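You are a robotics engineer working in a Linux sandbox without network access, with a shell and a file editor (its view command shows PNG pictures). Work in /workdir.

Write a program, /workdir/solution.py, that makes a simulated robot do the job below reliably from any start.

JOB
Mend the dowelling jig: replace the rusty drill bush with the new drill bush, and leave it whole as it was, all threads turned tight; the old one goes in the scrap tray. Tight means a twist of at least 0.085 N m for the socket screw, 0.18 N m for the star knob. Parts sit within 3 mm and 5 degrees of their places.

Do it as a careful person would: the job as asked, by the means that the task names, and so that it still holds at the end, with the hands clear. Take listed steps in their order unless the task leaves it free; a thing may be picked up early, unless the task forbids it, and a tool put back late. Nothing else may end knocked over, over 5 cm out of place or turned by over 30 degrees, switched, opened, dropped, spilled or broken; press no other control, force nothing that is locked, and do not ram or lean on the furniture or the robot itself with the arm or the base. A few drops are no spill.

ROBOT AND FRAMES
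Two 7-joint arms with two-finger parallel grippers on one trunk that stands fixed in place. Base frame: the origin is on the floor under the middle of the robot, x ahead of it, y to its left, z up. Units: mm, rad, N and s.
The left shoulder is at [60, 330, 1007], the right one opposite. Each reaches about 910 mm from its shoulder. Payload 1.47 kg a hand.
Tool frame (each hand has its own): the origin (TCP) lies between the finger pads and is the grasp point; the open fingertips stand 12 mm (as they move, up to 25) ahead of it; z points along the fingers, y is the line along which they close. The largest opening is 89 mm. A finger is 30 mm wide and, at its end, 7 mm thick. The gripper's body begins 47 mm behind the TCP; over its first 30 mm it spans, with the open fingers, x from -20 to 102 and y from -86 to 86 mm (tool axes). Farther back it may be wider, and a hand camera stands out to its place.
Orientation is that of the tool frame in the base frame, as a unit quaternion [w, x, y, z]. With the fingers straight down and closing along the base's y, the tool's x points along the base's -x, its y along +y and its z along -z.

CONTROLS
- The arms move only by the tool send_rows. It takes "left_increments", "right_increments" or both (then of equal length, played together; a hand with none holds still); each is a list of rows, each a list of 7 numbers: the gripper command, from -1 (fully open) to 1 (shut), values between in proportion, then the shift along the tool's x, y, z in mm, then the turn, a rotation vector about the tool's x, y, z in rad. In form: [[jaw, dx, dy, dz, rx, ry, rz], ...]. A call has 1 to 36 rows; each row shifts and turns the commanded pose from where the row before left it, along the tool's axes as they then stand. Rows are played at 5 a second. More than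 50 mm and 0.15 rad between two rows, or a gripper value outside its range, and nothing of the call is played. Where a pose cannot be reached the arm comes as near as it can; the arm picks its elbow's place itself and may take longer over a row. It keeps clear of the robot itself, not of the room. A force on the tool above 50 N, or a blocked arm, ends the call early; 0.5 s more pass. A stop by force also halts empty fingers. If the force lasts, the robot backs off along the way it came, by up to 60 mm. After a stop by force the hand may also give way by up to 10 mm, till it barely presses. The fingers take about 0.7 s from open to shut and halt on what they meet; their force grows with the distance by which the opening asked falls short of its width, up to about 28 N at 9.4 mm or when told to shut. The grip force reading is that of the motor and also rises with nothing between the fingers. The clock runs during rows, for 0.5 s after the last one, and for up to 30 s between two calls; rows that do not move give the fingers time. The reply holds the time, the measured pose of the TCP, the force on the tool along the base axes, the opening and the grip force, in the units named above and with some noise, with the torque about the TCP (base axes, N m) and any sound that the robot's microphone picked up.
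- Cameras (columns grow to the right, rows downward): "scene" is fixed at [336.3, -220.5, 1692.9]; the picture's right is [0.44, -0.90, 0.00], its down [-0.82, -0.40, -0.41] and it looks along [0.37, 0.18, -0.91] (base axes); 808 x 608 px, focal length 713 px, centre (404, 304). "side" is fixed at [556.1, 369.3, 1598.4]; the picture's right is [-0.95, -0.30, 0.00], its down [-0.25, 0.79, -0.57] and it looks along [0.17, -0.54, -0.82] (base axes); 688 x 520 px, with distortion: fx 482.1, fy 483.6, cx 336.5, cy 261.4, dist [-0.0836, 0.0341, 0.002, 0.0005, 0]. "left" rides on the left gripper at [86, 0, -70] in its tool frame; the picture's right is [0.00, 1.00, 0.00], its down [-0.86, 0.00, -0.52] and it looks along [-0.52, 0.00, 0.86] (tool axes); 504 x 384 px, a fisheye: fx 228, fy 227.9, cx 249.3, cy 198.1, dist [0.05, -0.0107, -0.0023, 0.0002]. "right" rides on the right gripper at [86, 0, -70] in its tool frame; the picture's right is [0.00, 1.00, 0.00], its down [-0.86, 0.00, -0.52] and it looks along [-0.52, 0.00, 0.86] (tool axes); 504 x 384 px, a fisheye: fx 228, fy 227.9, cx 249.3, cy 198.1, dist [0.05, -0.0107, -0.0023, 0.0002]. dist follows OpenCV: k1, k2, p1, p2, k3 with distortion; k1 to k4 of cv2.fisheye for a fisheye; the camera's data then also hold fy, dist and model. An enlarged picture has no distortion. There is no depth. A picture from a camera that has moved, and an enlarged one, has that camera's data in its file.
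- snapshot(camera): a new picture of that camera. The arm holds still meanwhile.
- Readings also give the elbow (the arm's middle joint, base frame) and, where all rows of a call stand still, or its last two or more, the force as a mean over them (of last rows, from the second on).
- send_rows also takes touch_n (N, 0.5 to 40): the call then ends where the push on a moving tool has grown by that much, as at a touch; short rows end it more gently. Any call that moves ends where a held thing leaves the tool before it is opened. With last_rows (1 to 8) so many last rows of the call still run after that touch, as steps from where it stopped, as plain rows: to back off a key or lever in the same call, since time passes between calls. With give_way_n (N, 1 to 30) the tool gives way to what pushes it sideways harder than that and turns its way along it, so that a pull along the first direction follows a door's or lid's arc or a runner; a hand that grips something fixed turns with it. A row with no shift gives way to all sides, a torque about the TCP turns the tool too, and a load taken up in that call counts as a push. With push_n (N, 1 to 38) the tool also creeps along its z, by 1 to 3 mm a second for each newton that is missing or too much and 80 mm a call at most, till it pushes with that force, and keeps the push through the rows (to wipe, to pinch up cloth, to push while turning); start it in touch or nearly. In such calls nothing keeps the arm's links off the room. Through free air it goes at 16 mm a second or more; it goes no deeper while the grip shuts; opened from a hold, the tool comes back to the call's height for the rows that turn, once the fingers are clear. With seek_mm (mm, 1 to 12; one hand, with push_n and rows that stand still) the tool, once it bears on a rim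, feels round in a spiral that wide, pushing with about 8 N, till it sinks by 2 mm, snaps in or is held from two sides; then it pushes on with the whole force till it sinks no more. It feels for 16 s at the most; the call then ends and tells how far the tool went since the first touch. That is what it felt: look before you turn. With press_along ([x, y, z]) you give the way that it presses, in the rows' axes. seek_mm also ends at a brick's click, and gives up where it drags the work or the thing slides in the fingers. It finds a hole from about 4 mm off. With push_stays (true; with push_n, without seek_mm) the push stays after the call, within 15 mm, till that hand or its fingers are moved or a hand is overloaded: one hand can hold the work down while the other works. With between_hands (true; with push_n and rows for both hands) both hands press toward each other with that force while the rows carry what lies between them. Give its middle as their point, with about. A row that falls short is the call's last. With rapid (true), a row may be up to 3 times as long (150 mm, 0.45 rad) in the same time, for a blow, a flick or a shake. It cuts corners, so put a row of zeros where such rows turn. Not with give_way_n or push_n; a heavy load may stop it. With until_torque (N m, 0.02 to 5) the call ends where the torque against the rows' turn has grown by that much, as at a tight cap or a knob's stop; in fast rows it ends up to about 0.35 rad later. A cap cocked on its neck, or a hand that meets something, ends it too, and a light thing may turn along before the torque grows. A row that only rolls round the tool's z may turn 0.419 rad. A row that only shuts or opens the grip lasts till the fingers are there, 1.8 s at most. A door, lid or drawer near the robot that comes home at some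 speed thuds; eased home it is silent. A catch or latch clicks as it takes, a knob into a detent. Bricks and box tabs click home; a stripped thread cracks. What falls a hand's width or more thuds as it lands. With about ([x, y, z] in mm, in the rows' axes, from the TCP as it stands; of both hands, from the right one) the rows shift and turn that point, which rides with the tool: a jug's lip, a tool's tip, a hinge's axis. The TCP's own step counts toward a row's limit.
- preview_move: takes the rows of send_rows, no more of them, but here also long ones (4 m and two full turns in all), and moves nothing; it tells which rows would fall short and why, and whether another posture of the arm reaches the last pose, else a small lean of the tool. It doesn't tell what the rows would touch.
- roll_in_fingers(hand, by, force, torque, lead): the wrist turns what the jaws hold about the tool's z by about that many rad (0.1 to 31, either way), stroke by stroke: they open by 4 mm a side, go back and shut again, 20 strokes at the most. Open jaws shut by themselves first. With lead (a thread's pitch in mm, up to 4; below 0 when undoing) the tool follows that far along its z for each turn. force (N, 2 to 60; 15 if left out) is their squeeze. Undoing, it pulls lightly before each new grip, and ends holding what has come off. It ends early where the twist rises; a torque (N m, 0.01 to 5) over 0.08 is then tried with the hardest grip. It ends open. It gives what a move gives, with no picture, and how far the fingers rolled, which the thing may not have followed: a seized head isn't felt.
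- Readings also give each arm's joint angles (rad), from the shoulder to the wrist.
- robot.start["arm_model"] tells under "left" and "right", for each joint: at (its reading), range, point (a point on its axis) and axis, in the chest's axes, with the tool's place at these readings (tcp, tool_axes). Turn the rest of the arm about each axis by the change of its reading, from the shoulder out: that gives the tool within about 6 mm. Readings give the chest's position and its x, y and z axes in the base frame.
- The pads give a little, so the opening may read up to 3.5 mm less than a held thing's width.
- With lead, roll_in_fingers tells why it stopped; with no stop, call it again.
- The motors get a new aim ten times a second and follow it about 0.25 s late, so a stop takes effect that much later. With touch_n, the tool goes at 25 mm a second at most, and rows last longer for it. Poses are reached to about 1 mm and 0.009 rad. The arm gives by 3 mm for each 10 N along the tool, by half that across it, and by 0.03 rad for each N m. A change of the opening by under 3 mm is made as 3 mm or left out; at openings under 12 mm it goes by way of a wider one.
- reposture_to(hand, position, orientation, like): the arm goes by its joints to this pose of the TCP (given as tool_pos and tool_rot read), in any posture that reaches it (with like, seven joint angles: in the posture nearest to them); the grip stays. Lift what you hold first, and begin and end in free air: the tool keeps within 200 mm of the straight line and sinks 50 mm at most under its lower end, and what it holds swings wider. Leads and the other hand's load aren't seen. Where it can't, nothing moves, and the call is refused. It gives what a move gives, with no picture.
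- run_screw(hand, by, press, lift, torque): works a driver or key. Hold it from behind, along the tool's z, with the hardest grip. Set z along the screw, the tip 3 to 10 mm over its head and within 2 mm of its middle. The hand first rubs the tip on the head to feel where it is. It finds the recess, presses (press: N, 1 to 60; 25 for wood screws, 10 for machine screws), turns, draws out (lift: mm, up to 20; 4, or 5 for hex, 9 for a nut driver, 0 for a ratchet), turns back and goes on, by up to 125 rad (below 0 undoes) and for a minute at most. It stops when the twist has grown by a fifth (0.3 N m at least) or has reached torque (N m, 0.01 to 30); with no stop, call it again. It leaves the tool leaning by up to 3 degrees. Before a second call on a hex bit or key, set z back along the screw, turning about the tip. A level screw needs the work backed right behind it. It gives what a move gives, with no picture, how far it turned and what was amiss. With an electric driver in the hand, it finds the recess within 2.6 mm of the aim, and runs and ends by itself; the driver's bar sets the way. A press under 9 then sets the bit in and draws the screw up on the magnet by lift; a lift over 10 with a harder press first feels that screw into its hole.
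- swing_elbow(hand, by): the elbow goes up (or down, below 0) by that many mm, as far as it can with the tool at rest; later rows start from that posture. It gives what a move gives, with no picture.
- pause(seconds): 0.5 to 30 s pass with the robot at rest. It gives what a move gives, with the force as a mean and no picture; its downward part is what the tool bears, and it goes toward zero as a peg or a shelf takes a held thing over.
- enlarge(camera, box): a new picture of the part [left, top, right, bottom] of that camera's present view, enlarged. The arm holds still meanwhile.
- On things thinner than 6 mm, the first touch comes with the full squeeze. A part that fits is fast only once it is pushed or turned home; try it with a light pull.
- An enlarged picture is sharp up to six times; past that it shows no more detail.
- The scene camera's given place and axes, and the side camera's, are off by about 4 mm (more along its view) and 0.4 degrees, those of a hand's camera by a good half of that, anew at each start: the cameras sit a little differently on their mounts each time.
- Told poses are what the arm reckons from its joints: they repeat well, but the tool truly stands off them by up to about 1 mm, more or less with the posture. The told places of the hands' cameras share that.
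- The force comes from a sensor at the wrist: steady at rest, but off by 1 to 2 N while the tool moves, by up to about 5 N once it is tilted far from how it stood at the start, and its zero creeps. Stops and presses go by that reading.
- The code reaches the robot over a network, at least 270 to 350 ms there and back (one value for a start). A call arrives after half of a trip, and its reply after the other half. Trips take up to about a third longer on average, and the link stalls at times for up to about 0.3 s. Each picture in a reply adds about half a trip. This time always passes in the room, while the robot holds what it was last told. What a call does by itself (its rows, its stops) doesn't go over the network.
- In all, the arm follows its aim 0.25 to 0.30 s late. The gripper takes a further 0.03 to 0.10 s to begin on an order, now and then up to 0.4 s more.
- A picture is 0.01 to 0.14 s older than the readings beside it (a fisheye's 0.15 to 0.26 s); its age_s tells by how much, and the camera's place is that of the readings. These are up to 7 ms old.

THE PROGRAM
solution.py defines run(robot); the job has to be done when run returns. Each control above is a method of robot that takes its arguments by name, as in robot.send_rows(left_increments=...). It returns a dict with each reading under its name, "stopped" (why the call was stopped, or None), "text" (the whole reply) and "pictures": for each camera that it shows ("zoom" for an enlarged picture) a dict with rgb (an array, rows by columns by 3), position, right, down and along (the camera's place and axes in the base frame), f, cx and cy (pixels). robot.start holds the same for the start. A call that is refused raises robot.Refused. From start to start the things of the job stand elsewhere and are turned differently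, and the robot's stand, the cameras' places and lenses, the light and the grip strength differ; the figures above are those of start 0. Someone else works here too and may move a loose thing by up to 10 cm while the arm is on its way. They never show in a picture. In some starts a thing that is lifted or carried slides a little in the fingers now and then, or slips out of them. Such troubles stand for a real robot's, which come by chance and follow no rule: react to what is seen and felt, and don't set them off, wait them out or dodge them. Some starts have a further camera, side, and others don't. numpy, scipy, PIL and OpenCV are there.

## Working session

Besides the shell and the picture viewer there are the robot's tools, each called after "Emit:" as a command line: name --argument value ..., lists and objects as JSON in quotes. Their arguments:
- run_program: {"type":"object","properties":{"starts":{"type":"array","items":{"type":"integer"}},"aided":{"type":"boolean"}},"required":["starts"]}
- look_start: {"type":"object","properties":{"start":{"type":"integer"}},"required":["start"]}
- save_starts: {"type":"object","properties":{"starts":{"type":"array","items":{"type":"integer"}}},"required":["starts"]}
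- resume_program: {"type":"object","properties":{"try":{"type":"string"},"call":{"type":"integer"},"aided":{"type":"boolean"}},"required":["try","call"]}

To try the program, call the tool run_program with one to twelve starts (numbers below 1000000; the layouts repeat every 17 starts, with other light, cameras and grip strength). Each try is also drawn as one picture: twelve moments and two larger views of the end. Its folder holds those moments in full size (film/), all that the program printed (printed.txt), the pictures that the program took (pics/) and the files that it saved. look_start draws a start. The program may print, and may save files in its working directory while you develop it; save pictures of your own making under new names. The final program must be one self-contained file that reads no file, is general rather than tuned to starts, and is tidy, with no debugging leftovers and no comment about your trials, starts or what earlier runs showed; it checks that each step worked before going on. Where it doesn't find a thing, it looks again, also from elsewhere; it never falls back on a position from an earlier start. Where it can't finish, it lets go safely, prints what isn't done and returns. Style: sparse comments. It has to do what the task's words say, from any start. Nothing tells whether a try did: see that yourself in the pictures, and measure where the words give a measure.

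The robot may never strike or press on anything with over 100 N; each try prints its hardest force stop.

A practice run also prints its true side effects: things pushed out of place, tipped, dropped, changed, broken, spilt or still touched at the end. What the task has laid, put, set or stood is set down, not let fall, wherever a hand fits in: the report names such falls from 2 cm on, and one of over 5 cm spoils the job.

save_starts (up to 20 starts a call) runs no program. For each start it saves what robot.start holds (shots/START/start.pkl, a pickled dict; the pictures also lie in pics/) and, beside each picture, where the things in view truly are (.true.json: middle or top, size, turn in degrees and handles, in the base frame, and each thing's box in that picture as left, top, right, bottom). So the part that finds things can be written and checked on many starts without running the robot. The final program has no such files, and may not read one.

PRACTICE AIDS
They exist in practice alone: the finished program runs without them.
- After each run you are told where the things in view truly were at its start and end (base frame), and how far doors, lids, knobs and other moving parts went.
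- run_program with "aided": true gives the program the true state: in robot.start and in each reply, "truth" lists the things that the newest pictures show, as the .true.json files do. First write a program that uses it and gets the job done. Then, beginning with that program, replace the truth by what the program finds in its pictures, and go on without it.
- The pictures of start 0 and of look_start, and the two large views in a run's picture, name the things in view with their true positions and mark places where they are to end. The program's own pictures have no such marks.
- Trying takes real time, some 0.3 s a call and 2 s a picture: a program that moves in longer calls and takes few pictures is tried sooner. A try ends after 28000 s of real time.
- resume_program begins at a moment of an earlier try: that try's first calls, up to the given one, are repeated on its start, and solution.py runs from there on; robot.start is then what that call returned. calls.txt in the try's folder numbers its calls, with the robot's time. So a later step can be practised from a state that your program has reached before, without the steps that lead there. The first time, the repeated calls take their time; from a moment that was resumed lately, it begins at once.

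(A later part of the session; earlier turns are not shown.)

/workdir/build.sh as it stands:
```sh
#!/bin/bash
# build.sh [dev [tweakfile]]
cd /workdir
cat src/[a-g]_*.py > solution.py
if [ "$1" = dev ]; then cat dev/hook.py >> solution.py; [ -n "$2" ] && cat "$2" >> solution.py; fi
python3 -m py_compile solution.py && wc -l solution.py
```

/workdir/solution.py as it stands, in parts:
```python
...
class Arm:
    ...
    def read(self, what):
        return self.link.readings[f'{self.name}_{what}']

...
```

```bash
cd /workdir && ./build.sh && cmp solution.py final_038.py && echo same && wc solution.py && python3 -c "import ast;ast.parse(open('solution.py').read())" && grep -n "open(\|pickle\|np.load\|imwrite\|truth" solution.py | head
```

```text
2303 solution.py
same
  2303  12522 105850 solution.py
```

Emit:
run_program --starts '[4001,4002,4003,4004,4005,4006,4007,4008,4009,4010,4011,4012]'

```text
start 4001: the program ran to its end; ended at 1362 s after 546 calls; force stops 0; side effects: none; picture: runs/040_start4001/film.png
truly, at the start (base frame, mm): dowelling jig body middle [634.0, -168.0, 782.0], turned -124.0 degrees; drill bush middle [643.0, -136.0, 779.0], turned -124.0 degrees; drill bush middle [826.0, 93.0, 769.0], turned 37.0 degrees; drill bush middle [607.0, -189.0, 779.0], turned -124.0 degrees; keeper plate middle [634.0, -168.0, 792.0], turned -124.0 degrees; stop bar middle [648.0, -177.0, 801.0], turned -124.0 degrees; socket screw middle [657.0, -115.0, 786.0], turned -124.0 degrees; socket screw middle [593.0, -209.0, 786.0], turned -124.0 degrees; star knob middle [648.0, -177.0, 820.0], turned -124.0 degrees; rusty drill bush middle [625.0, -162.0, 779.0], turned -124.0 degrees; scrap tray top [790.0, -450.0, 753.0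], turned -90.0 degrees; tee handle hex key middle [633.0, -449.0, 810.0], turned -90.0 degrees
truly, at the end (base frame, mm): dowelling jig body middle [636.0, -167.0, 782.0], turned -127.0 degrees; drill bush middle [647.0, -135.0, 779.0], turned -127.0 degrees; drill bush middle [627.0, -161.0, 779.0], turned -16.0 degrees; drill bush middle [608.0, -186.0, 779.0], turned -127.0 degrees; keeper plate middle [635.0, -167.0, 792.0], turned -127.0 degrees; stop bar middle [649.0, -177.0, 801.0], turned -127.0 degrees; socket screw middle [662.0, -115.0, 786.0], turned -65.0 degrees; socket screw middle [593.0, -206.0, 786.0], turned -34.0 degrees; star knob middle [649.0, -177.0, 820.0], turned -69.0 degrees; rusty drill bush middle [790.0, -449.0, 773.0], turned 105.0 degrees; scrap tray top [791.0, -450.0, 753.0], turned -90.0 degrees; tee handle hex key middle [635.0, -448.0, 810.0], turned -90.0 degrees; scrap tray middle [791.0, -450.0, 760.0], turned -90.0 degrees; buffing cloth middle [728.0, -759.0, 759.0], its own corners [[616.0, -783.0, 741.0], [723.0, -780.0, 741.0], [851.0, -681.0, 741.0], [709.0, -814.0, 762.0]], 20% lying open; jig repair job board middle [706.0, -199.0, 767.0], turned -90.0 degrees
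look over the bench
measure the jig
measure the left of the board
find the new bush
feel the height of the jig
fetch the new bush
take the knob off
take the stop bar off
undo the screws
take the keeper plate off
tell the rusty bush
scrap the rusty bush
fit the new bush
fit the keeper plate
run the screws down
level the plate
turn the first screw home
turn the second screw home
tighten the first screw
tighten the second screw
put the key back
fit the stop bar
fit and tighten the knob
slide the jig back
see that the rusty bush is in the tray
take the hands away
The jig is mended.

start 4002: the program ran to its end; ended at 1405 s after 586 calls; force stops 0; side effects: none; picture: runs/040_start4002/film.png
truly, at the start (base frame, mm): dowelling jig body middle [688.0, 12.0, 782.0], turned -76.0 degrees; drill bush middle [671.0, 41.0, 779.0], turned -76.0 degrees; drill bush middle [685.0, 138.0, 769.0], turned -2.0 degrees; drill bush middle [686.0, -21.0, 779.0], turned -76.0 degrees; keeper plate middle [688.0, 12.0, 792.0], turned -76.0 degrees; stop bar middle [705.0, 16.0, 801.0], turned -76.0 degrees; socket screw middle [665.0, 65.0, 786.0], turned -76.0 degrees; socket screw middle [692.0, -46.0, 786.0], turned -76.0 degrees; star knob middle [705.0, 16.0, 820.0], turned -76.0 degrees; rusty drill bush middle [679.0, 10.0, 779.0], turned -76.0 degrees; scrap tray top [790.0, -350.0, 753.0], turned -90.0 degrees; tee handle hex key middle [633.0, -349.0, 810.0], turned -90.0 degrees; jig repair job board middle [705.0, -100.0, 767.0], turned -90.0 degrees
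truly, at the end (base frame, mm): dowelling jig body middle [682.0, 8.0, 782.0], turned -77.0 degrees; drill bush middle [665.0, 37.0, 779.0], turned -76.0 degrees; drill bush middle [673.0, 6.0, 779.0], turned -33.0 degrees; drill bush middle [680.0, -25.0, 779.0], turned -79.0 degrees; keeper plate middle [682.0, 8.0, 792.0], turned -77.0 degrees; stop bar middle [699.0, 12.0, 801.0], turned -77.0 degrees; socket screw middle [660.0, 61.0, 786.0], turned -11.0 degrees; socket screw middle [685.0, -50.0, 786.0], turned -119.0 degrees; star knob middle [699.0, 12.0, 820.0], turned -77.0 degrees; rusty drill bush middle [790.0, -349.0, 773.0], turned -150.0 degrees; scrap tray top [790.0, -350.0, 753.0], turned -90.0 degrees; tee handle hex key middle [637.0, -349.0, 810.0], turned -89.0 degrees; buffing cloth middle [728.0, -659.0, 759.0], its own corners [[616.0, -683.0, 741.0], [723.0, -680.0, 741.0], [851.0, -581.0, 741.0], [709.0, -714.0, 762.0]], 20% lying open; scrap tray middle [790.0, -350.0, 760.0], turned -90.0 degrees
look over the bench
measure the jig
measure the left of the board
find the new bush
feel the height of the jig
fetch the new bush
take the knob off
take the stop bar off
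undo the screws
take the keeper plate off
tell the rusty bush
scrap the rusty bush
fit the new bush
fit the keeper plate
run the screws down
level the plate
turn the first screw home
turn the second screw home
tighten the first screw
tighten the second screw
put the key back
fit the stop bar
fit and tighten the knob
slide the jig back
see that the rusty bush is in the tray
take the hands away
The jig is mended.

start 4003: the program ran to its end; ended at 1387 s after 585 calls; force stops 0; side effects: none; picture: runs/040_start4003/film.png
truly, at the start (base frame, mm): dowelling jig body middle [648.0, 53.0, 782.0], turned -130.0 degrees; drill bush middle [660.0, 84.0, 779.0], turned -130.0 degrees; drill bush middle [766.0, 215.0, 769.0], turned -169.0 degrees; drill bush middle [619.0, 35.0, 779.0], turned -130.0 degrees; keeper plate middle [648.0, 53.0, 792.0], turned -130.0 degrees; stop bar middle [661.0, 43.0, 801.0], turned -130.0 degrees; socket screw middle [677.0, 103.0, 786.0], turned -130.0 degrees; socket screw middle [603.0, 16.0, 786.0], turned -130.0 degrees; star knob middle [661.0, 42.0, 820.0], turned -130.0 degrees; rusty drill bush middle [640.0, 60.0, 779.0], turned -130.0 degrees; scrap tray top [790.0, -350.0, 753.0], turned -90.0 degrees; tee handle hex key middle [636.0, -349.0, 810.0], turned -90.0 degrees
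truly, at the end (base frame, mm): dowelling jig body middle [645.0, 40.0, 782.0], turned -129.0 degrees; drill bush middle [658.0, 72.0, 779.0], turned -128.0 degrees; drill bush middle [638.0, 47.0, 779.0], turned 123.0 degrees; drill bush middle [617.0, 22.0, 779.0], turned -129.0 degrees; keeper plate middle [645.0, 41.0, 792.0], turned -129.0 degrees; stop bar middle [659.0, 30.0, 801.0], turned -129.0 degrees; socket screw middle [673.0, 91.0, 786.0], turned -58.0 degrees; socket screw middle [601.0, 2.0, 786.0], turned -46.0 degrees; star knob middle [658.0, 30.0, 820.0], turned -89.0 degrees; rusty drill bush middle [790.0, -349.0, 773.0], turned 105.0 degrees; scrap tray top [790.0, -350.0, 753.0], turned -90.0 degrees; tee handle hex key middle [637.0, -350.0, 810.0], turned -90.0 degrees; buffing cloth middle [728.0, -659.0, 759.0], its own corners [[616.0, -683.0, 741.0], [723.0, -680.0, 741.0], [851.0, -581.0, 741.0], [709.0, -714.0, 762.0]], 20% lying open; scrap tray middle [790.0, -350.0, 760.0], turned -90.0 degrees
look over the bench
measure the jig
measure the left of the board
find the new bush
feel the height of the jig
fetch the new bush
take the knob off
take the stop bar off
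undo the screws
take the keeper plate off
tell the rusty bush
scrap the rusty bush
fit the new bush
fit the keeper plate
run the screws down
level the plate
turn the first screw home
turn the second screw home
tighten the first screw
tighten the second screw
put the key back
fit the stop bar
fit and tighten the knob
slide the jig back
see that the rusty bush is in the tray
take the hands away
The jig is mended.

start 4004: the program ran to its end; ended at 1394 s after 563 calls; force stops 0; side effects: none; picture: runs/040_start4004/film.png
truly, at the start (base frame, mm): dowelling jig body middle [605.0, -185.0, 782.0], turned -95.0 degrees; drill bush middle [598.0, -152.0, 779.0], turned -95.0 degrees; drill bush middle [685.0, 147.0, 769.0], turned -123.0 degrees; drill bush middle [592.0, -216.0, 779.0], turned -95.0 degrees; keeper plate middle [605.0, -185.0, 792.0], turned -95.0 degrees; stop bar middle [622.0, -186.0, 801.0], turned -95.0 degrees; socket screw middle [600.0, -127.0, 786.0], turned -95.0 degrees; socket screw middle [589.0, -240.0, 786.0], turned -95.0 degrees; star knob middle [622.0, -186.0, 820.0], turned -95.0 degrees; rusty drill bush middle [595.0, -184.0, 779.0], turned -95.0 degrees; scrap tray top [790.0, -400.0, 753.0], turned -90.0 degrees; tee handle hex key middle [633.0, -399.0, 810.0], turned -90.0 degrees; scrap tray middle [790.0, -400.0, 760.0], turned -90.0 degrees; jig repair job board middle [705.0, -150.0, 767.0], turned -90.0 degrees
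truly, at the end (base frame, mm): dowelling jig body middle [601.0, -182.0, 782.0], turned -93.0 degrees; drill bush middle [592.0, -149.0, 779.0], turned -93.0 degrees; drill bush middle [591.0, -181.0, 779.0], turned -151.0 degrees; drill bush middle [589.0, -213.0, 779.0], turned -94.0 degrees; keeper plate middle [600.0, -182.0, 792.0], turned -93.0 degrees; stop bar middle [618.0, -183.0, 801.0], turned -93.0 degrees; socket screw middle [594.0, -124.0, 786.0], turned 18.0 degrees; socket screw middle [588.0, -238.0, 786.0], turned -78.0 degrees; star knob middle [618.0, -182.0, 820.0], turned -71.0 degrees; rusty drill bush middle [790.0, -400.0, 773.0], turned 31.0 degrees; scrap tray top [790.0, -399.0, 753.0], turned -90.0 degrees; tee handle hex key middle [636.0, -399.0, 810.0], turned -90.0 degrees; buffing cloth middle [728.0, -709.0, 759.0], its own corners [[616.0, -733.0, 741.0], [723.0, -730.0, 741.0], [851.0, -631.0, 741.0], [709.0, -764.0, 762.0]], 20% lying open; scrap tray middle [790.0, -399.0, 760.0], turned -90.0 degrees
look over the bench
measure the jig
measure the left of the board
find the new bush
feel the height of the jig
fetch the new bush
take the knob off
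take the stop bar off
undo the screws
take the keeper plate off
tell the rusty bush
scrap the rusty bush
  the right arm did not get there (None)
  the right arm did not get there (None)
fit the new bush
fit the keeper plate
run the screws down
level the plate
turn the first screw home
turn the second screw home
tighten the first screw
tighten the second screw
put the key back
fit the stop bar
fit and tighten the knob
slide the jig back
see that the rusty bush is in the tray
take the hands away
The jig is mended.

start 4005: the program ran to its end; ended at 1320 s after 584 calls; force stops 0; side effects: none; picture: runs/040_start4005/film.png
truly, at the start (base frame, mm): dowelling jig body middle [648.0, -256.0, 782.0], turned -57.0 degrees; drill bush middle [622.0, -235.0, 779.0], turned -57.0 degrees; drill bush middle [728.0, 188.0, 760.0], turned 95.0 degrees; drill bush middle [658.0, -289.0, 779.0], turned -57.0 degrees; keeper plate middle [648.0, -256.0, 792.0], turned -57.0 degrees; stop bar middle [663.0, -247.0, 801.0], turned -57.0 degrees; socket screw middle [609.0, -214.0, 786.0], turned -57.0 degrees; socket screw middle [671.0, -309.0, 786.0], turned -57.0 degrees; star knob middle [662.0, -247.0, 820.0], turned -57.0 degrees; rusty drill bush middle [640.0, -262.0, 779.0], turned -57.0 degrees; scrap tray top [790.0, -400.0, 753.0], turned -90.0 degrees; tee handle hex key middle [633.0, -399.0, 810.0], turned -90.0 degrees; jig repair job board middle [705.0, -150.0, 767.0], turned -90.0 degrees
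truly, at the end (base frame, mm): dowelling jig body middle [649.0, -254.0, 782.0], turned -56.0 degrees; drill bush middle [623.0, -233.0, 779.0], turned -58.0 degrees; drill bush middle [641.0, -260.0, 779.0], turned 61.0 degrees; drill bush middle [659.0, -286.0, 779.0], turned -56.0 degrees; keeper plate middle [649.0, -254.0, 792.0], turned -56.0 degrees; stop bar middle [664.0, -245.0, 801.0], turned -56.0 degrees; socket screw middle [609.0, -212.0, 786.0], turned 10.0 degrees; socket screw middle [673.0, -307.0, 786.0], turned 28.0 degrees; star knob middle [663.0, -245.0, 820.0], turned -56.0 degrees; rusty drill bush middle [791.0, -400.0, 773.0], turned 74.0 degrees; scrap tray top [790.0, -400.0, 753.0], turned -90.0 degrees; tee handle hex key middle [636.0, -400.0, 810.0], turned -90.0 degrees; buffing cloth middle [728.0, -709.0, 759.0], its own corners [[616.0, -733.0, 741.0], [723.0, -730.0, 741.0], [851.0, -631.0, 741.0], [709.0, -764.0, 762.0]], 20% lying open; scrap tray middle [790.0, -400.0, 760.0], turned -90.0 degrees
look over the bench
measure the jig
measure the left of the board
find the new bush
feel the height of the jig
fetch the new bush
take the knob off
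take the stop bar off
undo the screws
take the keeper plate off
tell the rusty bush
scrap the rusty bush
fit the new bush
fit the keeper plate
run the screws down
level the plate
turn the first screw home
turn the second screw home
tighten the first screw
tighten the second screw
put the key back
fit the stop bar
fit and tighten the knob
slide the jig back
see that the rusty bush is in the tray
take the hands away
The jig is mended.

start 4006: the program ran to its end; ended at 1486 s after 652 calls; force stops 0; side effects: none; picture: runs/040_start4006/film.png
truly, at the start (base frame, mm): dowelling jig body middle [644.0, 41.0, 782.0], turned -83.0 degrees; drill bush middle [630.0, 71.0, 779.0], turned -83.0 degrees; drill bush middle [734.0, 241.0, 769.0], turned 176.0 degrees; drill bush middle [638.0, 8.0, 779.0], turned -83.0 degrees; keeper plate middle [644.0, 41.0, 792.0], turned -83.0 degrees; stop bar middle [661.0, 43.0, 801.0], turned -83.0 degrees; socket screw middle [628.0, 96.0, 786.0], turned -83.0 degrees; socket screw middle [641.0, -17.0, 786.0], turned -83.0 degrees; star knob middle [661.0, 43.0, 820.0], turned -83.0 degrees; rusty drill bush middle [634.0, 39.0, 779.0], turned -83.0 degrees; scrap tray top [790.0, -300.0, 753.0], turned -90.0 degrees; tee handle hex key middle [633.0, -299.0, 810.0], turned -90.0 degrees
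truly, at the end (base frame, mm): dowelling jig body middle [627.0, 22.0, 782.0], turned -83.0 degrees; drill bush middle [613.0, 52.0, 779.0], turned -83.0 degrees; drill bush middle [617.0, 21.0, 779.0], turned 132.0 degrees; drill bush middle [620.0, -11.0, 779.0], turned -83.0 degrees; keeper plate middle [627.0, 22.0, 792.0], turned -84.0 degrees; stop bar middle [644.0, 24.0, 801.0], turned -84.0 degrees; socket screw middle [611.0, 78.0, 786.0], turned 38.0 degrees; socket screw middle [624.0, -36.0, 786.0], turned 25.0 degrees; star knob middle [644.0, 24.0, 820.0], turned 2.0 degrees; rusty drill bush middle [791.0, -299.0, 773.0], turned -149.0 degrees; scrap tray top [790.0, -300.0, 753.0], turned -90.0 degrees; buffing cloth middle [728.0, -609.0, 759.0], its own corners [[616.0, -633.0, 741.0], [723.0, -630.0, 741.0], [851.0, -531.0, 741.0], [709.0, -664.0, 762.0]], 20% lying open; tee handle hex key middle [636.0, -299.0, 810.0], turned -90.0 degrees; scrap tray middle [790.0, -300.0, 760.0], turned -90.0 degrees
look over the bench
measure the jig
measure the left of the board
find the new bush
feel the height of the jig
fetch the new bush
take the knob off
take the stop bar off
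undo the screws
take the keeper plate off
tell the rusty bush
scrap the rusty bush
fit the new bush
fit the keeper plate
run the screws down
level the plate
turn the first screw home
turn the second screw home
tighten the first screw
  the key has slid in the fingers
tighten the second screw
put the key back
fit the stop bar
fit and tighten the knob
slide the jig back
see that the rusty bush is in the tray
take the hands away
The jig is mended.

start 4007: the program ran to its end; ended at 1784 s after 694 calls; force stops 0; side effects: none; picture: runs/040_start4007/film.png
truly, at the start (base frame, mm): dowelling jig body middle [671.0, 27.0, 782.0], turned -63.0 degrees; drill bush middle [648.0, 52.0, 779.0], turned -63.0 degrees; drill bush middle [758.0, 246.0, 760.0], turned 16.0 degrees; drill bush middle [677.0, -6.0, 779.0], turned -63.0 degrees; keeper plate middle [671.0, 28.0, 792.0], turned -63.0 degrees; stop bar middle [687.0, 35.0, 801.0], turned -63.0 degrees; socket screw middle [637.0, 74.0, 786.0], turned -63.0 degrees; socket screw middle [688.0, -28.0, 786.0], turned -63.0 degrees; star knob middle [687.0, 35.0, 820.0], turned -63.0 degrees; rusty drill bush middle [662.0, 23.0, 779.0], turned -63.0 degrees; scrap tray top [790.0, -350.0, 753.0], turned -90.0 degrees; tee handle hex key middle [633.0, -349.0, 810.0], turned -90.0 degrees; jig repair job board middle [705.0, -100.0, 767.0], turned -90.0 degrees
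truly, at the end (base frame, mm): dowelling jig body middle [670.0, 23.0, 782.0], turned -63.0 degrees; drill bush middle [647.0, 48.0, 779.0], turned -63.0 degrees; drill bush middle [661.0, 19.0, 779.0], turned -13.0 degrees; drill bush middle [675.0, -10.0, 779.0], turned -67.0 degrees; keeper plate middle [670.0, 24.0, 792.0], turned -64.0 degrees; stop bar middle [686.0, 31.0, 801.0], turned -64.0 degrees; socket screw middle [636.0, 70.0, 786.0], turned 3.0 degrees; socket screw middle [687.0, -32.0, 786.0], turned 45.0 degrees; star knob middle [686.0, 31.0, 820.0], turned 4.0 degrees; rusty drill bush middle [791.0, -349.0, 773.0], turned -90.0 degrees; scrap tray top [790.0, -349.0, 753.0], turned -90.0 degrees; tee handle hex key middle [637.0, -348.0, 810.0], turned -89.0 degrees; buffing cloth middle [728.0, -659.0, 759.0], its own corners [[616.0, -683.0, 741.0], [723.0, -680.0, 741.0], [851.0, -581.0, 741.0], [709.0, -714.0, 762.0]], 20% lying open; scrap tray middle [790.0, -349.0, 760.0], turned -90.0 degrees
look over the bench
measure the jig
measure the left of the board
find the new bush
feel the height of the jig
fetch the new bush
take the knob off
take the stop bar off
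undo the screws
take the keeper plate off
tell the rusty bush
scrap the rusty bush
fit the new bush
fit the keeper plate
  the keeper plate is not where it was
run the screws down
level the plate
turn the first screw home
turn the second screw home
tighten the first screw
tighten the second screw
put the key back
  the hex key left the fingers
fit the stop bar
  the stop bar is not where it was
fit and tighten the knob
slide the jig back
see that the rusty bush is in the tray
take the hands away
The jig is mended.

start 4008: the program ran to its end; ended at 1472 s after 649 calls; force stops 0; side effects: none; picture: runs/040_start4008/film.png
truly, at the start (base frame, mm): dowelling jig body middle [689.0, -113.0, 782.0], turned -95.0 degrees; drill bush middle [682.0, -80.0, 779.0], turned -95.0 degrees; drill bush middle [791.0, 289.0, 760.0], turned -161.0 degrees; drill bush middle [677.0, -144.0, 779.0], turned -95.0 degrees; keeper plate middle [689.0, -113.0, 792.0], turned -95.0 degrees; stop bar middle [706.0, -115.0, 801.0], turned -95.0 degrees; socket screw middle [684.0, -56.0, 786.0], turned -95.0 degrees; socket screw middle [675.0, -169.0, 786.0], turned -95.0 degrees; star knob middle [706.0, -115.0, 820.0], turned -95.0 degrees; rusty drill bush middle [679.0, -112.0, 779.0], turned -95.0 degrees; scrap tray top [790.0, -300.0, 753.0], turned -90.0 degrees; tee handle hex key middle [633.0, -299.0, 810.0], turned -90.0 degrees; scrap tray middle [790.0, -300.0, 760.0], turned -90.0 degrees; jig repair job board middle [705.0, -50.0, 767.0], turned -90.0 degrees
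truly, at the end (base frame, mm): dowelling jig body middle [682.0, -100.0, 782.0], turned -91.0 degrees; drill bush middle [673.0, -68.0, 779.0], turned -91.0 degrees; drill bush middle [672.0, -100.0, 779.0], turned 170.0 degrees; drill bush middle [672.0, -132.0, 779.0], turned -91.0 degrees; keeper plate middle [682.0, -100.0, 792.0], turned -91.0 degrees; stop bar middle [700.0, -101.0, 801.0], turned -91.0 degrees; socket screw middle [673.0, -43.0, 786.0], turned 10.0 degrees; socket screw middle [671.0, -157.0, 786.0], turned -7.0 degrees; star knob middle [699.0, -101.0, 820.0], turned -17.0 degrees; rusty drill bush middle [791.0, -299.0, 773.0], turned -150.0 degrees; scrap tray top [791.0, -299.0, 753.0], turned -90.0 degrees; buffing cloth middle [728.0, -609.0, 759.0], its own corners [[616.0, -633.0, 741.0], [723.0, -630.0, 741.0], [851.0, -531.0, 741.0], [709.0, -664.0, 762.0]], 20% lying open; tee handle hex key middle [634.0, -298.0, 810.0], turned -90.0 degrees; scrap tray middle [791.0, -299.0, 760.0], turned -90.0 degrees
look over the bench
measure the jig
measure the left of the board
find the new bush
feel the height of the jig
fetch the new bush
take the knob off
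take the stop bar off
undo the screws
take the keeper plate off
tell the rusty bush
scrap the rusty bush
fit the new bush
fit the keeper plate
run the screws down
level the plate
turn the first screw home
turn the second screw home
tighten the first screw
tighten the second screw
put the key back
fit the stop bar
fit and tighten the knob
slide the jig back
see that the rusty bush is in the tray
take the hands away
The jig is mended.

start 4009: the program ran to its end; ended at 1449 s after 620 calls; force stops 0; side effects: none; picture: runs/040_start4009/film.png
truly, at the start (base frame, mm): dowelling jig body middle [701.0, -91.0, 782.0], turned -134.0 degrees; drill bush middle [716.0, -61.0, 779.0], turned -134.0 degrees; drill bush middle [713.0, 149.0, 769.0], turned -61.0 degrees; drill bush middle [672.0, -107.0, 779.0], turned -134.0 degrees; keeper plate middle [701.0, -91.0, 792.0], turned -134.0 degrees; stop bar middle [713.0, -103.0, 801.0], turned -134.0 degrees; socket screw middle [733.0, -43.0, 786.0], turned -134.0 degrees; socket screw middle [654.0, -125.0, 786.0], turned -134.0 degrees; star knob middle [713.0, -103.0, 820.0], turned -134.0 degrees; rusty drill bush middle [694.0, -84.0, 779.0], turned -134.0 degrees; scrap tray top [790.0, -350.0, 753.0], turned -90.0 degrees; tee handle hex key middle [633.0, -349.0, 810.0], turned -90.0 degrees; jig repair job board middle [705.0, -100.0, 767.0], turned -90.0 degrees
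truly, at the end (base frame, mm): dowelling jig body middle [701.0, -93.0, 782.0], turned -134.0 degrees; drill bush middle [716.0, -63.0, 779.0], turned -132.0 degrees; drill bush middle [693.0, -86.0, 779.0], turned -138.0 degrees; drill bush middle [671.0, -109.0, 779.0], turned -133.0 degrees; keeper plate middle [701.0, -93.0, 792.0], turned -133.0 degrees; stop bar middle [713.0, -105.0, 801.0], turned -134.0 degrees; socket screw middle [733.0, -45.0, 786.0], turned -73.0 degrees; socket screw middle [654.0, -128.0, 786.0], turned -42.0 degrees; star knob middle [713.0, -105.0, 820.0], turned -89.0 degrees; rusty drill bush middle [790.0, -350.0, 773.0], turned 105.0 degrees; scrap tray top [790.0, -350.0, 753.0], turned -90.0 degrees; tee handle hex key middle [633.0, -349.0, 810.0], turned -90.0 degrees; buffing cloth middle [728.0, -659.0, 759.0], its own corners [[616.0, -683.0, 741.0], [723.0, -680.0, 741.0], [851.0, -581.0, 741.0], [709.0, -714.0, 762.0]], 20% lying open; scrap tray middle [790.0, -350.0, 760.0], turned -90.0 degrees
look over the bench
measure the jig
measure the left of the board
find the new bush
feel the height of the jig
fetch the new bush
take the knob off
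take the stop bar off
undo the screws
take the keeper plate off
tell the rusty bush
scrap the rusty bush
fit the new bush
fit the keeper plate
run the screws down
level the plate
turn the first screw home
turn the second screw home
tighten the first screw
tighten the second screw
  the key has slid in the fingers
put the key back
fit the stop bar
fit and tighten the knob
slide the jig back
see that the rusty bush is in the tray
take the hands away
The jig is mended.

start 4010: the program ran to its end; ended at 1412 s after 611 calls; force stops 0; side effects: none; picture: runs/040_start4010/film.png
truly, at the start (base frame, mm): dowelling jig body middle [634.0, -135.0, 782.0], turned -68.0 degrees; drill bush middle [613.0, -109.0, 779.0], turned -68.0 degrees; drill bush middle [755.0, 170.0, 769.0], turned -105.0 degrees; drill bush middle [636.0, -168.0, 779.0], turned -68.0 degrees; keeper plate middle [634.0, -135.0, 792.0], turned -68.0 degrees; stop bar middle [650.0, -129.0, 801.0], turned -68.0 degrees; socket screw middle [603.0, -86.0, 786.0], turned -68.0 degrees; socket screw middle [646.0, -192.0, 786.0], turned -68.0 degrees; star knob middle [650.0, -129.0, 820.0], turned -68.0 degrees; rusty drill bush middle [624.0, -139.0, 779.0], turned -68.0 degrees; scrap tray top [790.0, -350.0, 753.0], turned -90.0 degrees; tee handle hex key middle [633.0, -349.0, 810.0], turned -90.0 degrees; jig repair job board middle [705.0, -100.0, 767.0], turned -90.0 degrees
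truly, at the end (base frame, mm): dowelling jig body middle [635.0, -136.0, 782.0], turned -69.0 degrees; drill bush middle [614.0, -111.0, 779.0], turned -68.0 degrees; drill bush middle [625.0, -140.0, 779.0], turned -133.0 degrees; drill bush middle [637.0, -170.0, 779.0], turned -69.0 degrees; keeper plate middle [635.0, -136.0, 792.0], turned -68.0 degrees; stop bar middle [650.0, -130.0, 801.0], turned -68.0 degrees; socket screw middle [604.0, -87.0, 786.0], turned -31.0 degrees; socket screw middle [646.0, -193.0, 786.0], turned 71.0 degrees; star knob middle [650.0, -130.0, 820.0], turned -17.0 degrees; rusty drill bush middle [790.0, -349.0, 773.0], turned 19.0 degrees; scrap tray top [790.0, -350.0, 753.0], turned -90.0 degrees; tee handle hex key middle [637.0, -351.0, 810.0], turned -90.0 degrees; buffing cloth middle [728.0, -659.0, 759.0], its own corners [[616.0, -683.0, 741.0], [723.0, -680.0, 741.0], [851.0, -581.0, 741.0], [709.0, -714.0, 762.0]], 20% lying open; scrap tray middle [790.0, -350.0, 760.0], turned -90.0 degrees
look over the bench
measure the jig
measure the left of the board
find the new bush
feel the height of the jig
fetch the new bush
take the knob off
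take the stop bar off
undo the screws
take the keeper plate off
tell the rusty bush
scrap the rusty bush
  the rusty bush left the fingers
fit the new bush
fit the keeper plate
run the screws down
level the plate
turn the first screw home
turn the second screw home
tighten the first screw
tighten the second screw
put the key back
fit the stop bar
fit and tighten the knob
slide the jig back
see that the rusty bush is in the tray
take the hands away
The jig is mended.

start 4011: the program ran to its end; ended at 1382 s after 593 calls; force stops 0; side effects: none; picture: runs/040_start4011/film.png
truly, at the start (base frame, mm): dowelling jig body middle [648.0, -202.0, 782.0], turned -91.0 degrees; drill bush middle [639.0, -170.0, 779.0], turned -91.0 degrees; drill bush middle [778.0, 136.0, 760.0], turned -104.0 degrees; drill bush middle [637.0, -234.0, 779.0], turned -91.0 degrees; keeper plate middle [648.0, -202.0, 792.0], turned -91.0 degrees; stop bar middle [665.0, -202.0, 801.0], turned -91.0 degrees; socket screw middle [639.0, -145.0, 786.0], turned -91.0 degrees; socket screw middle [636.0, -259.0, 786.0], turned -91.0 degrees; star knob middle [665.0, -202.0, 820.0], turned -91.0 degrees; rusty drill bush middle [638.0, -202.0, 779.0], turned -91.0 degrees; scrap tray top [790.0, -450.0, 753.0], turned -90.0 degrees; tee handle hex key middle [633.0, -449.0, 810.0], turned -90.0 degrees
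truly, at the end (base frame, mm): dowelling jig body middle [646.0, -203.0, 782.0], turned -94.0 degrees; drill bush middle [638.0, -171.0, 779.0], turned -94.0 degrees; drill bush middle [636.0, -202.0, 779.0], turned -134.0 degrees; drill bush middle [634.0, -234.0, 779.0], turned -94.0 degrees; keeper plate middle [646.0, -203.0, 792.0], turned -93.0 degrees; stop bar middle [664.0, -204.0, 801.0], turned -93.0 degrees; socket screw middle [640.0, -145.0, 786.0], turned -50.0 degrees; socket screw middle [633.0, -259.0, 786.0], turned 72.0 degrees; star knob middle [663.0, -204.0, 820.0], turned -84.0 degrees; rusty drill bush middle [776.0, -450.0, 773.0], turned 28.0 degrees; scrap tray top [790.0, -450.0, 753.0], turned -90.0 degrees; tee handle hex key middle [635.0, -449.0, 810.0], turned -90.0 degrees; scrap tray middle [790.0, -450.0, 760.0], turned -90.0 degrees; buffing cloth middle [728.0, -759.0, 759.0], its own corners [[616.0, -783.0, 741.0], [723.0, -780.0, 741.0], [851.0, -681.0, 741.0], [709.0, -814.0, 762.0]], 20% lying open; jig repair job board middle [706.0, -200.0, 767.0], turned -90.0 degrees
look over the bench
measure the jig
measure the left of the board
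find the new bush
feel the height of the jig
fetch the new bush
take the knob off
take the stop bar off
undo the screws
take the keeper plate off
tell the rusty bush
scrap the rusty bush
fit the new bush
fit the keeper plate
run the screws down
level the plate
turn the first screw home
turn the second screw home
tighten the first screw
tighten the second screw
put the key back
fit the stop bar
fit and tighten the knob
slide the jig back
see that the rusty bush is in the tray
take the hands away
The jig is mended.

start 4012: the program ran to its end; ended at 1332 s after 557 calls; force stops 0; side effects: none; picture: runs/040_start4012/film.png
truly, at the start (base frame, mm): dowelling jig body middle [637.0, -106.0, 782.0], turned -43.0 degrees; drill bush middle [607.0, -91.0, 779.0], turned -43.0 degrees; drill bush middle [662.0, 167.0, 769.0], turned -64.0 degrees; drill bush middle [654.0, -135.0, 779.0], turned -43.0 degrees; keeper plate middle [637.0, -106.0, 792.0], turned -43.0 degrees; stop bar middle [649.0, -93.0, 801.0], turned -43.0 degrees; socket screw middle [589.0, -74.0, 786.0], turned -43.0 degrees; socket screw middle [672.0, -152.0, 786.0], turned -43.0 degrees; star knob middle [649.0, -93.0, 820.0], turned -43.0 degrees; rusty drill bush middle [630.0, -113.0, 779.0], turned -43.0 degrees; scrap tray top [790.0, -350.0, 753.0], turned -90.0 degrees; tee handle hex key middle [633.0, -349.0, 810.0], turned -90.0 degrees
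truly, at the end (base frame, mm): dowelling jig body middle [638.0, -104.0, 782.0], turned -44.0 degrees; drill bush middle [607.0, -89.0, 779.0], turned -45.0 degrees; drill bush middle [630.0, -111.0, 779.0], turned -78.0 degrees; drill bush middle [653.0, -133.0, 779.0], turned -44.0 degrees; keeper plate middle [637.0, -104.0, 792.0], turned -44.0 degrees; stop bar middle [649.0, -92.0, 801.0], turned -44.0 degrees; socket screw middle [589.0, -72.0, 786.0], turned 34.0 degrees; socket screw middle [672.0, -151.0, 786.0], turned 121.0 degrees; star knob middle [649.0, -92.0, 820.0], turned -14.0 degrees; rusty drill bush middle [790.0, -350.0, 773.0], turned -34.0 degrees; scrap tray top [790.0, -350.0, 753.0], turned -90.0 degrees; tee handle hex key middle [634.0, -350.0, 810.0], turned -90.0 degrees; buffing cloth middle [728.0, -659.0, 759.0], its own corners [[616.0, -683.0, 741.0], [723.0, -680.0, 741.0], [851.0, -581.0, 741.0], [709.0, -714.0, 762.0]], 20% lying open; scrap tray middle [790.0, -350.0, 760.0], turned -90.0 degrees
look over the bench
measure the jig
measure the left of the board
find the new bush
feel the height of the jig
fetch the new bush
take the knob off
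take the stop bar off
undo the screws
take the keeper plate off
tell the rusty bush
scrap the rusty bush
fit the new bush
fit the keeper plate
run the screws down
level the plate
turn the first screw home
turn the second screw home
tighten the first screw
tighten the second screw
put the key back
fit the stop bar
fit and tighten the knob
slide the jig back
see that the rusty bush is in the tray
take the hands away
The jig is mended.
```

View /workdir/runs/040_start4007/film.png

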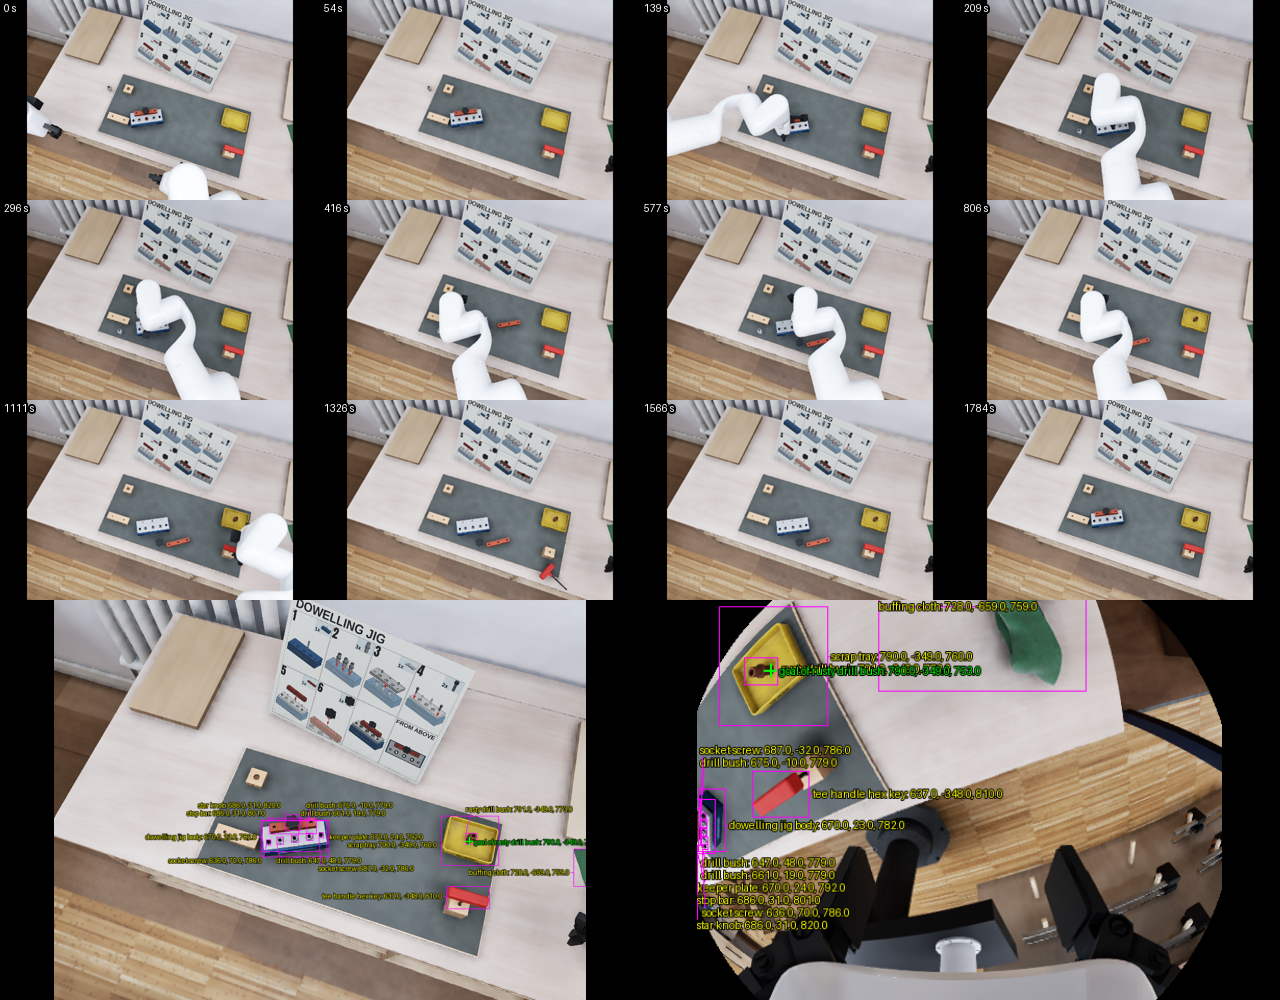

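View /workdir/runs/040_start4006/film.png

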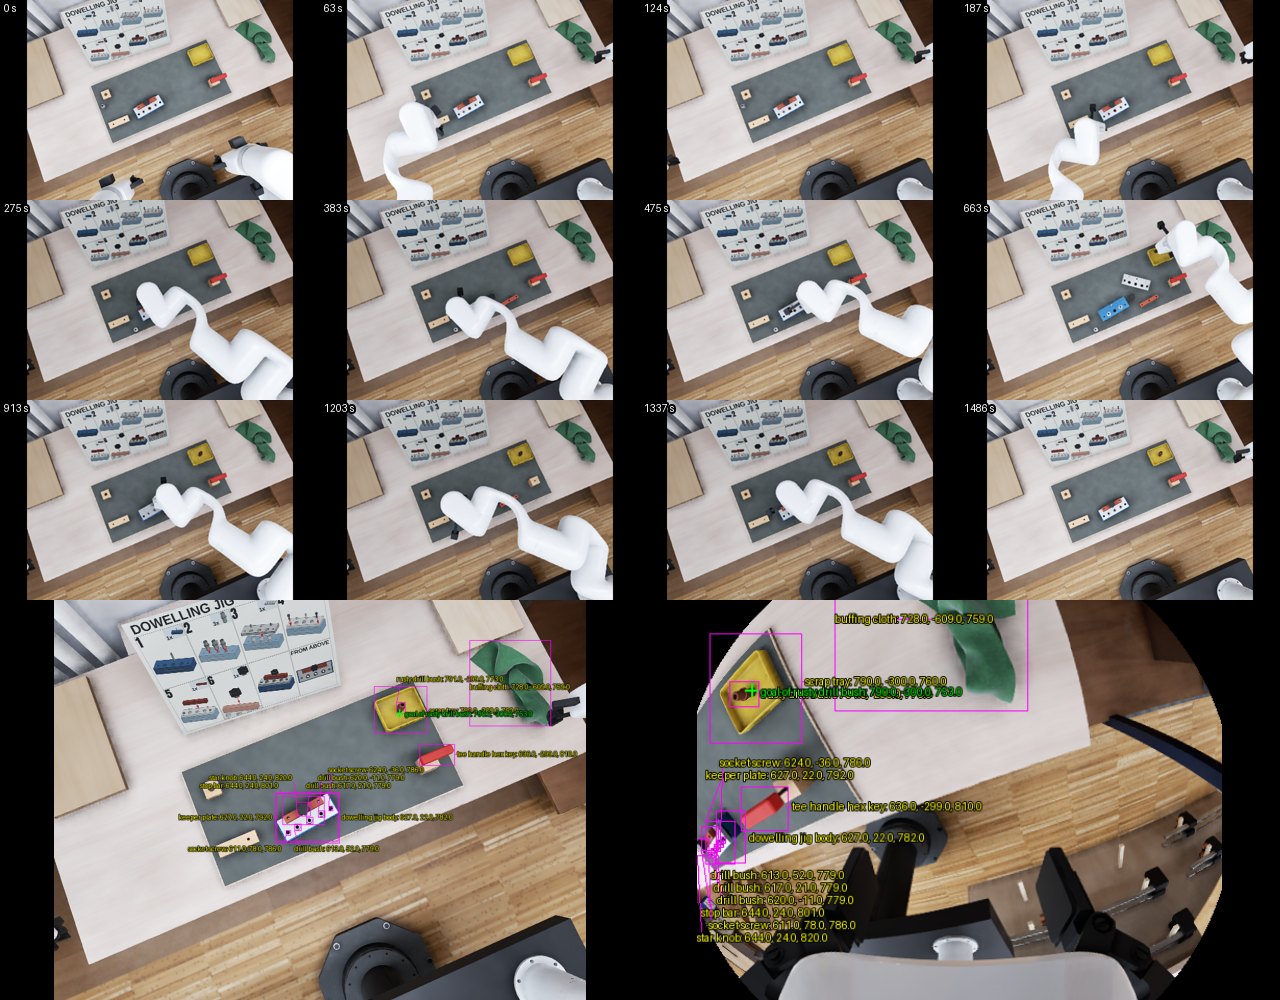

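```bash
cd /workdir && for s in 4006 4009; do echo == $s; grep -n "until_torque\|run_screw" runs/040_start$s/calls.txt | tail -22 | cut -c1-260; done; head -5 runs/040_start4006/calls.txt | cut -c1-300; ls runs/040_start4006
```

```text
== 4006
== 4009
1 4.0 s reposture_to
2 7.8 s reposture_to
3 8.1 s enlarge
4 12.4 s enlarge
5 33.8 s send_rows
calls.txt
film
film.png
pics
printed.txt
solution.py
```

```bash
cd /workdir && cmp solution.py final_038.py && cmp solution.py runs/040_start4012/solution.py && echo "final file in place"
```

```text
final file in place
```

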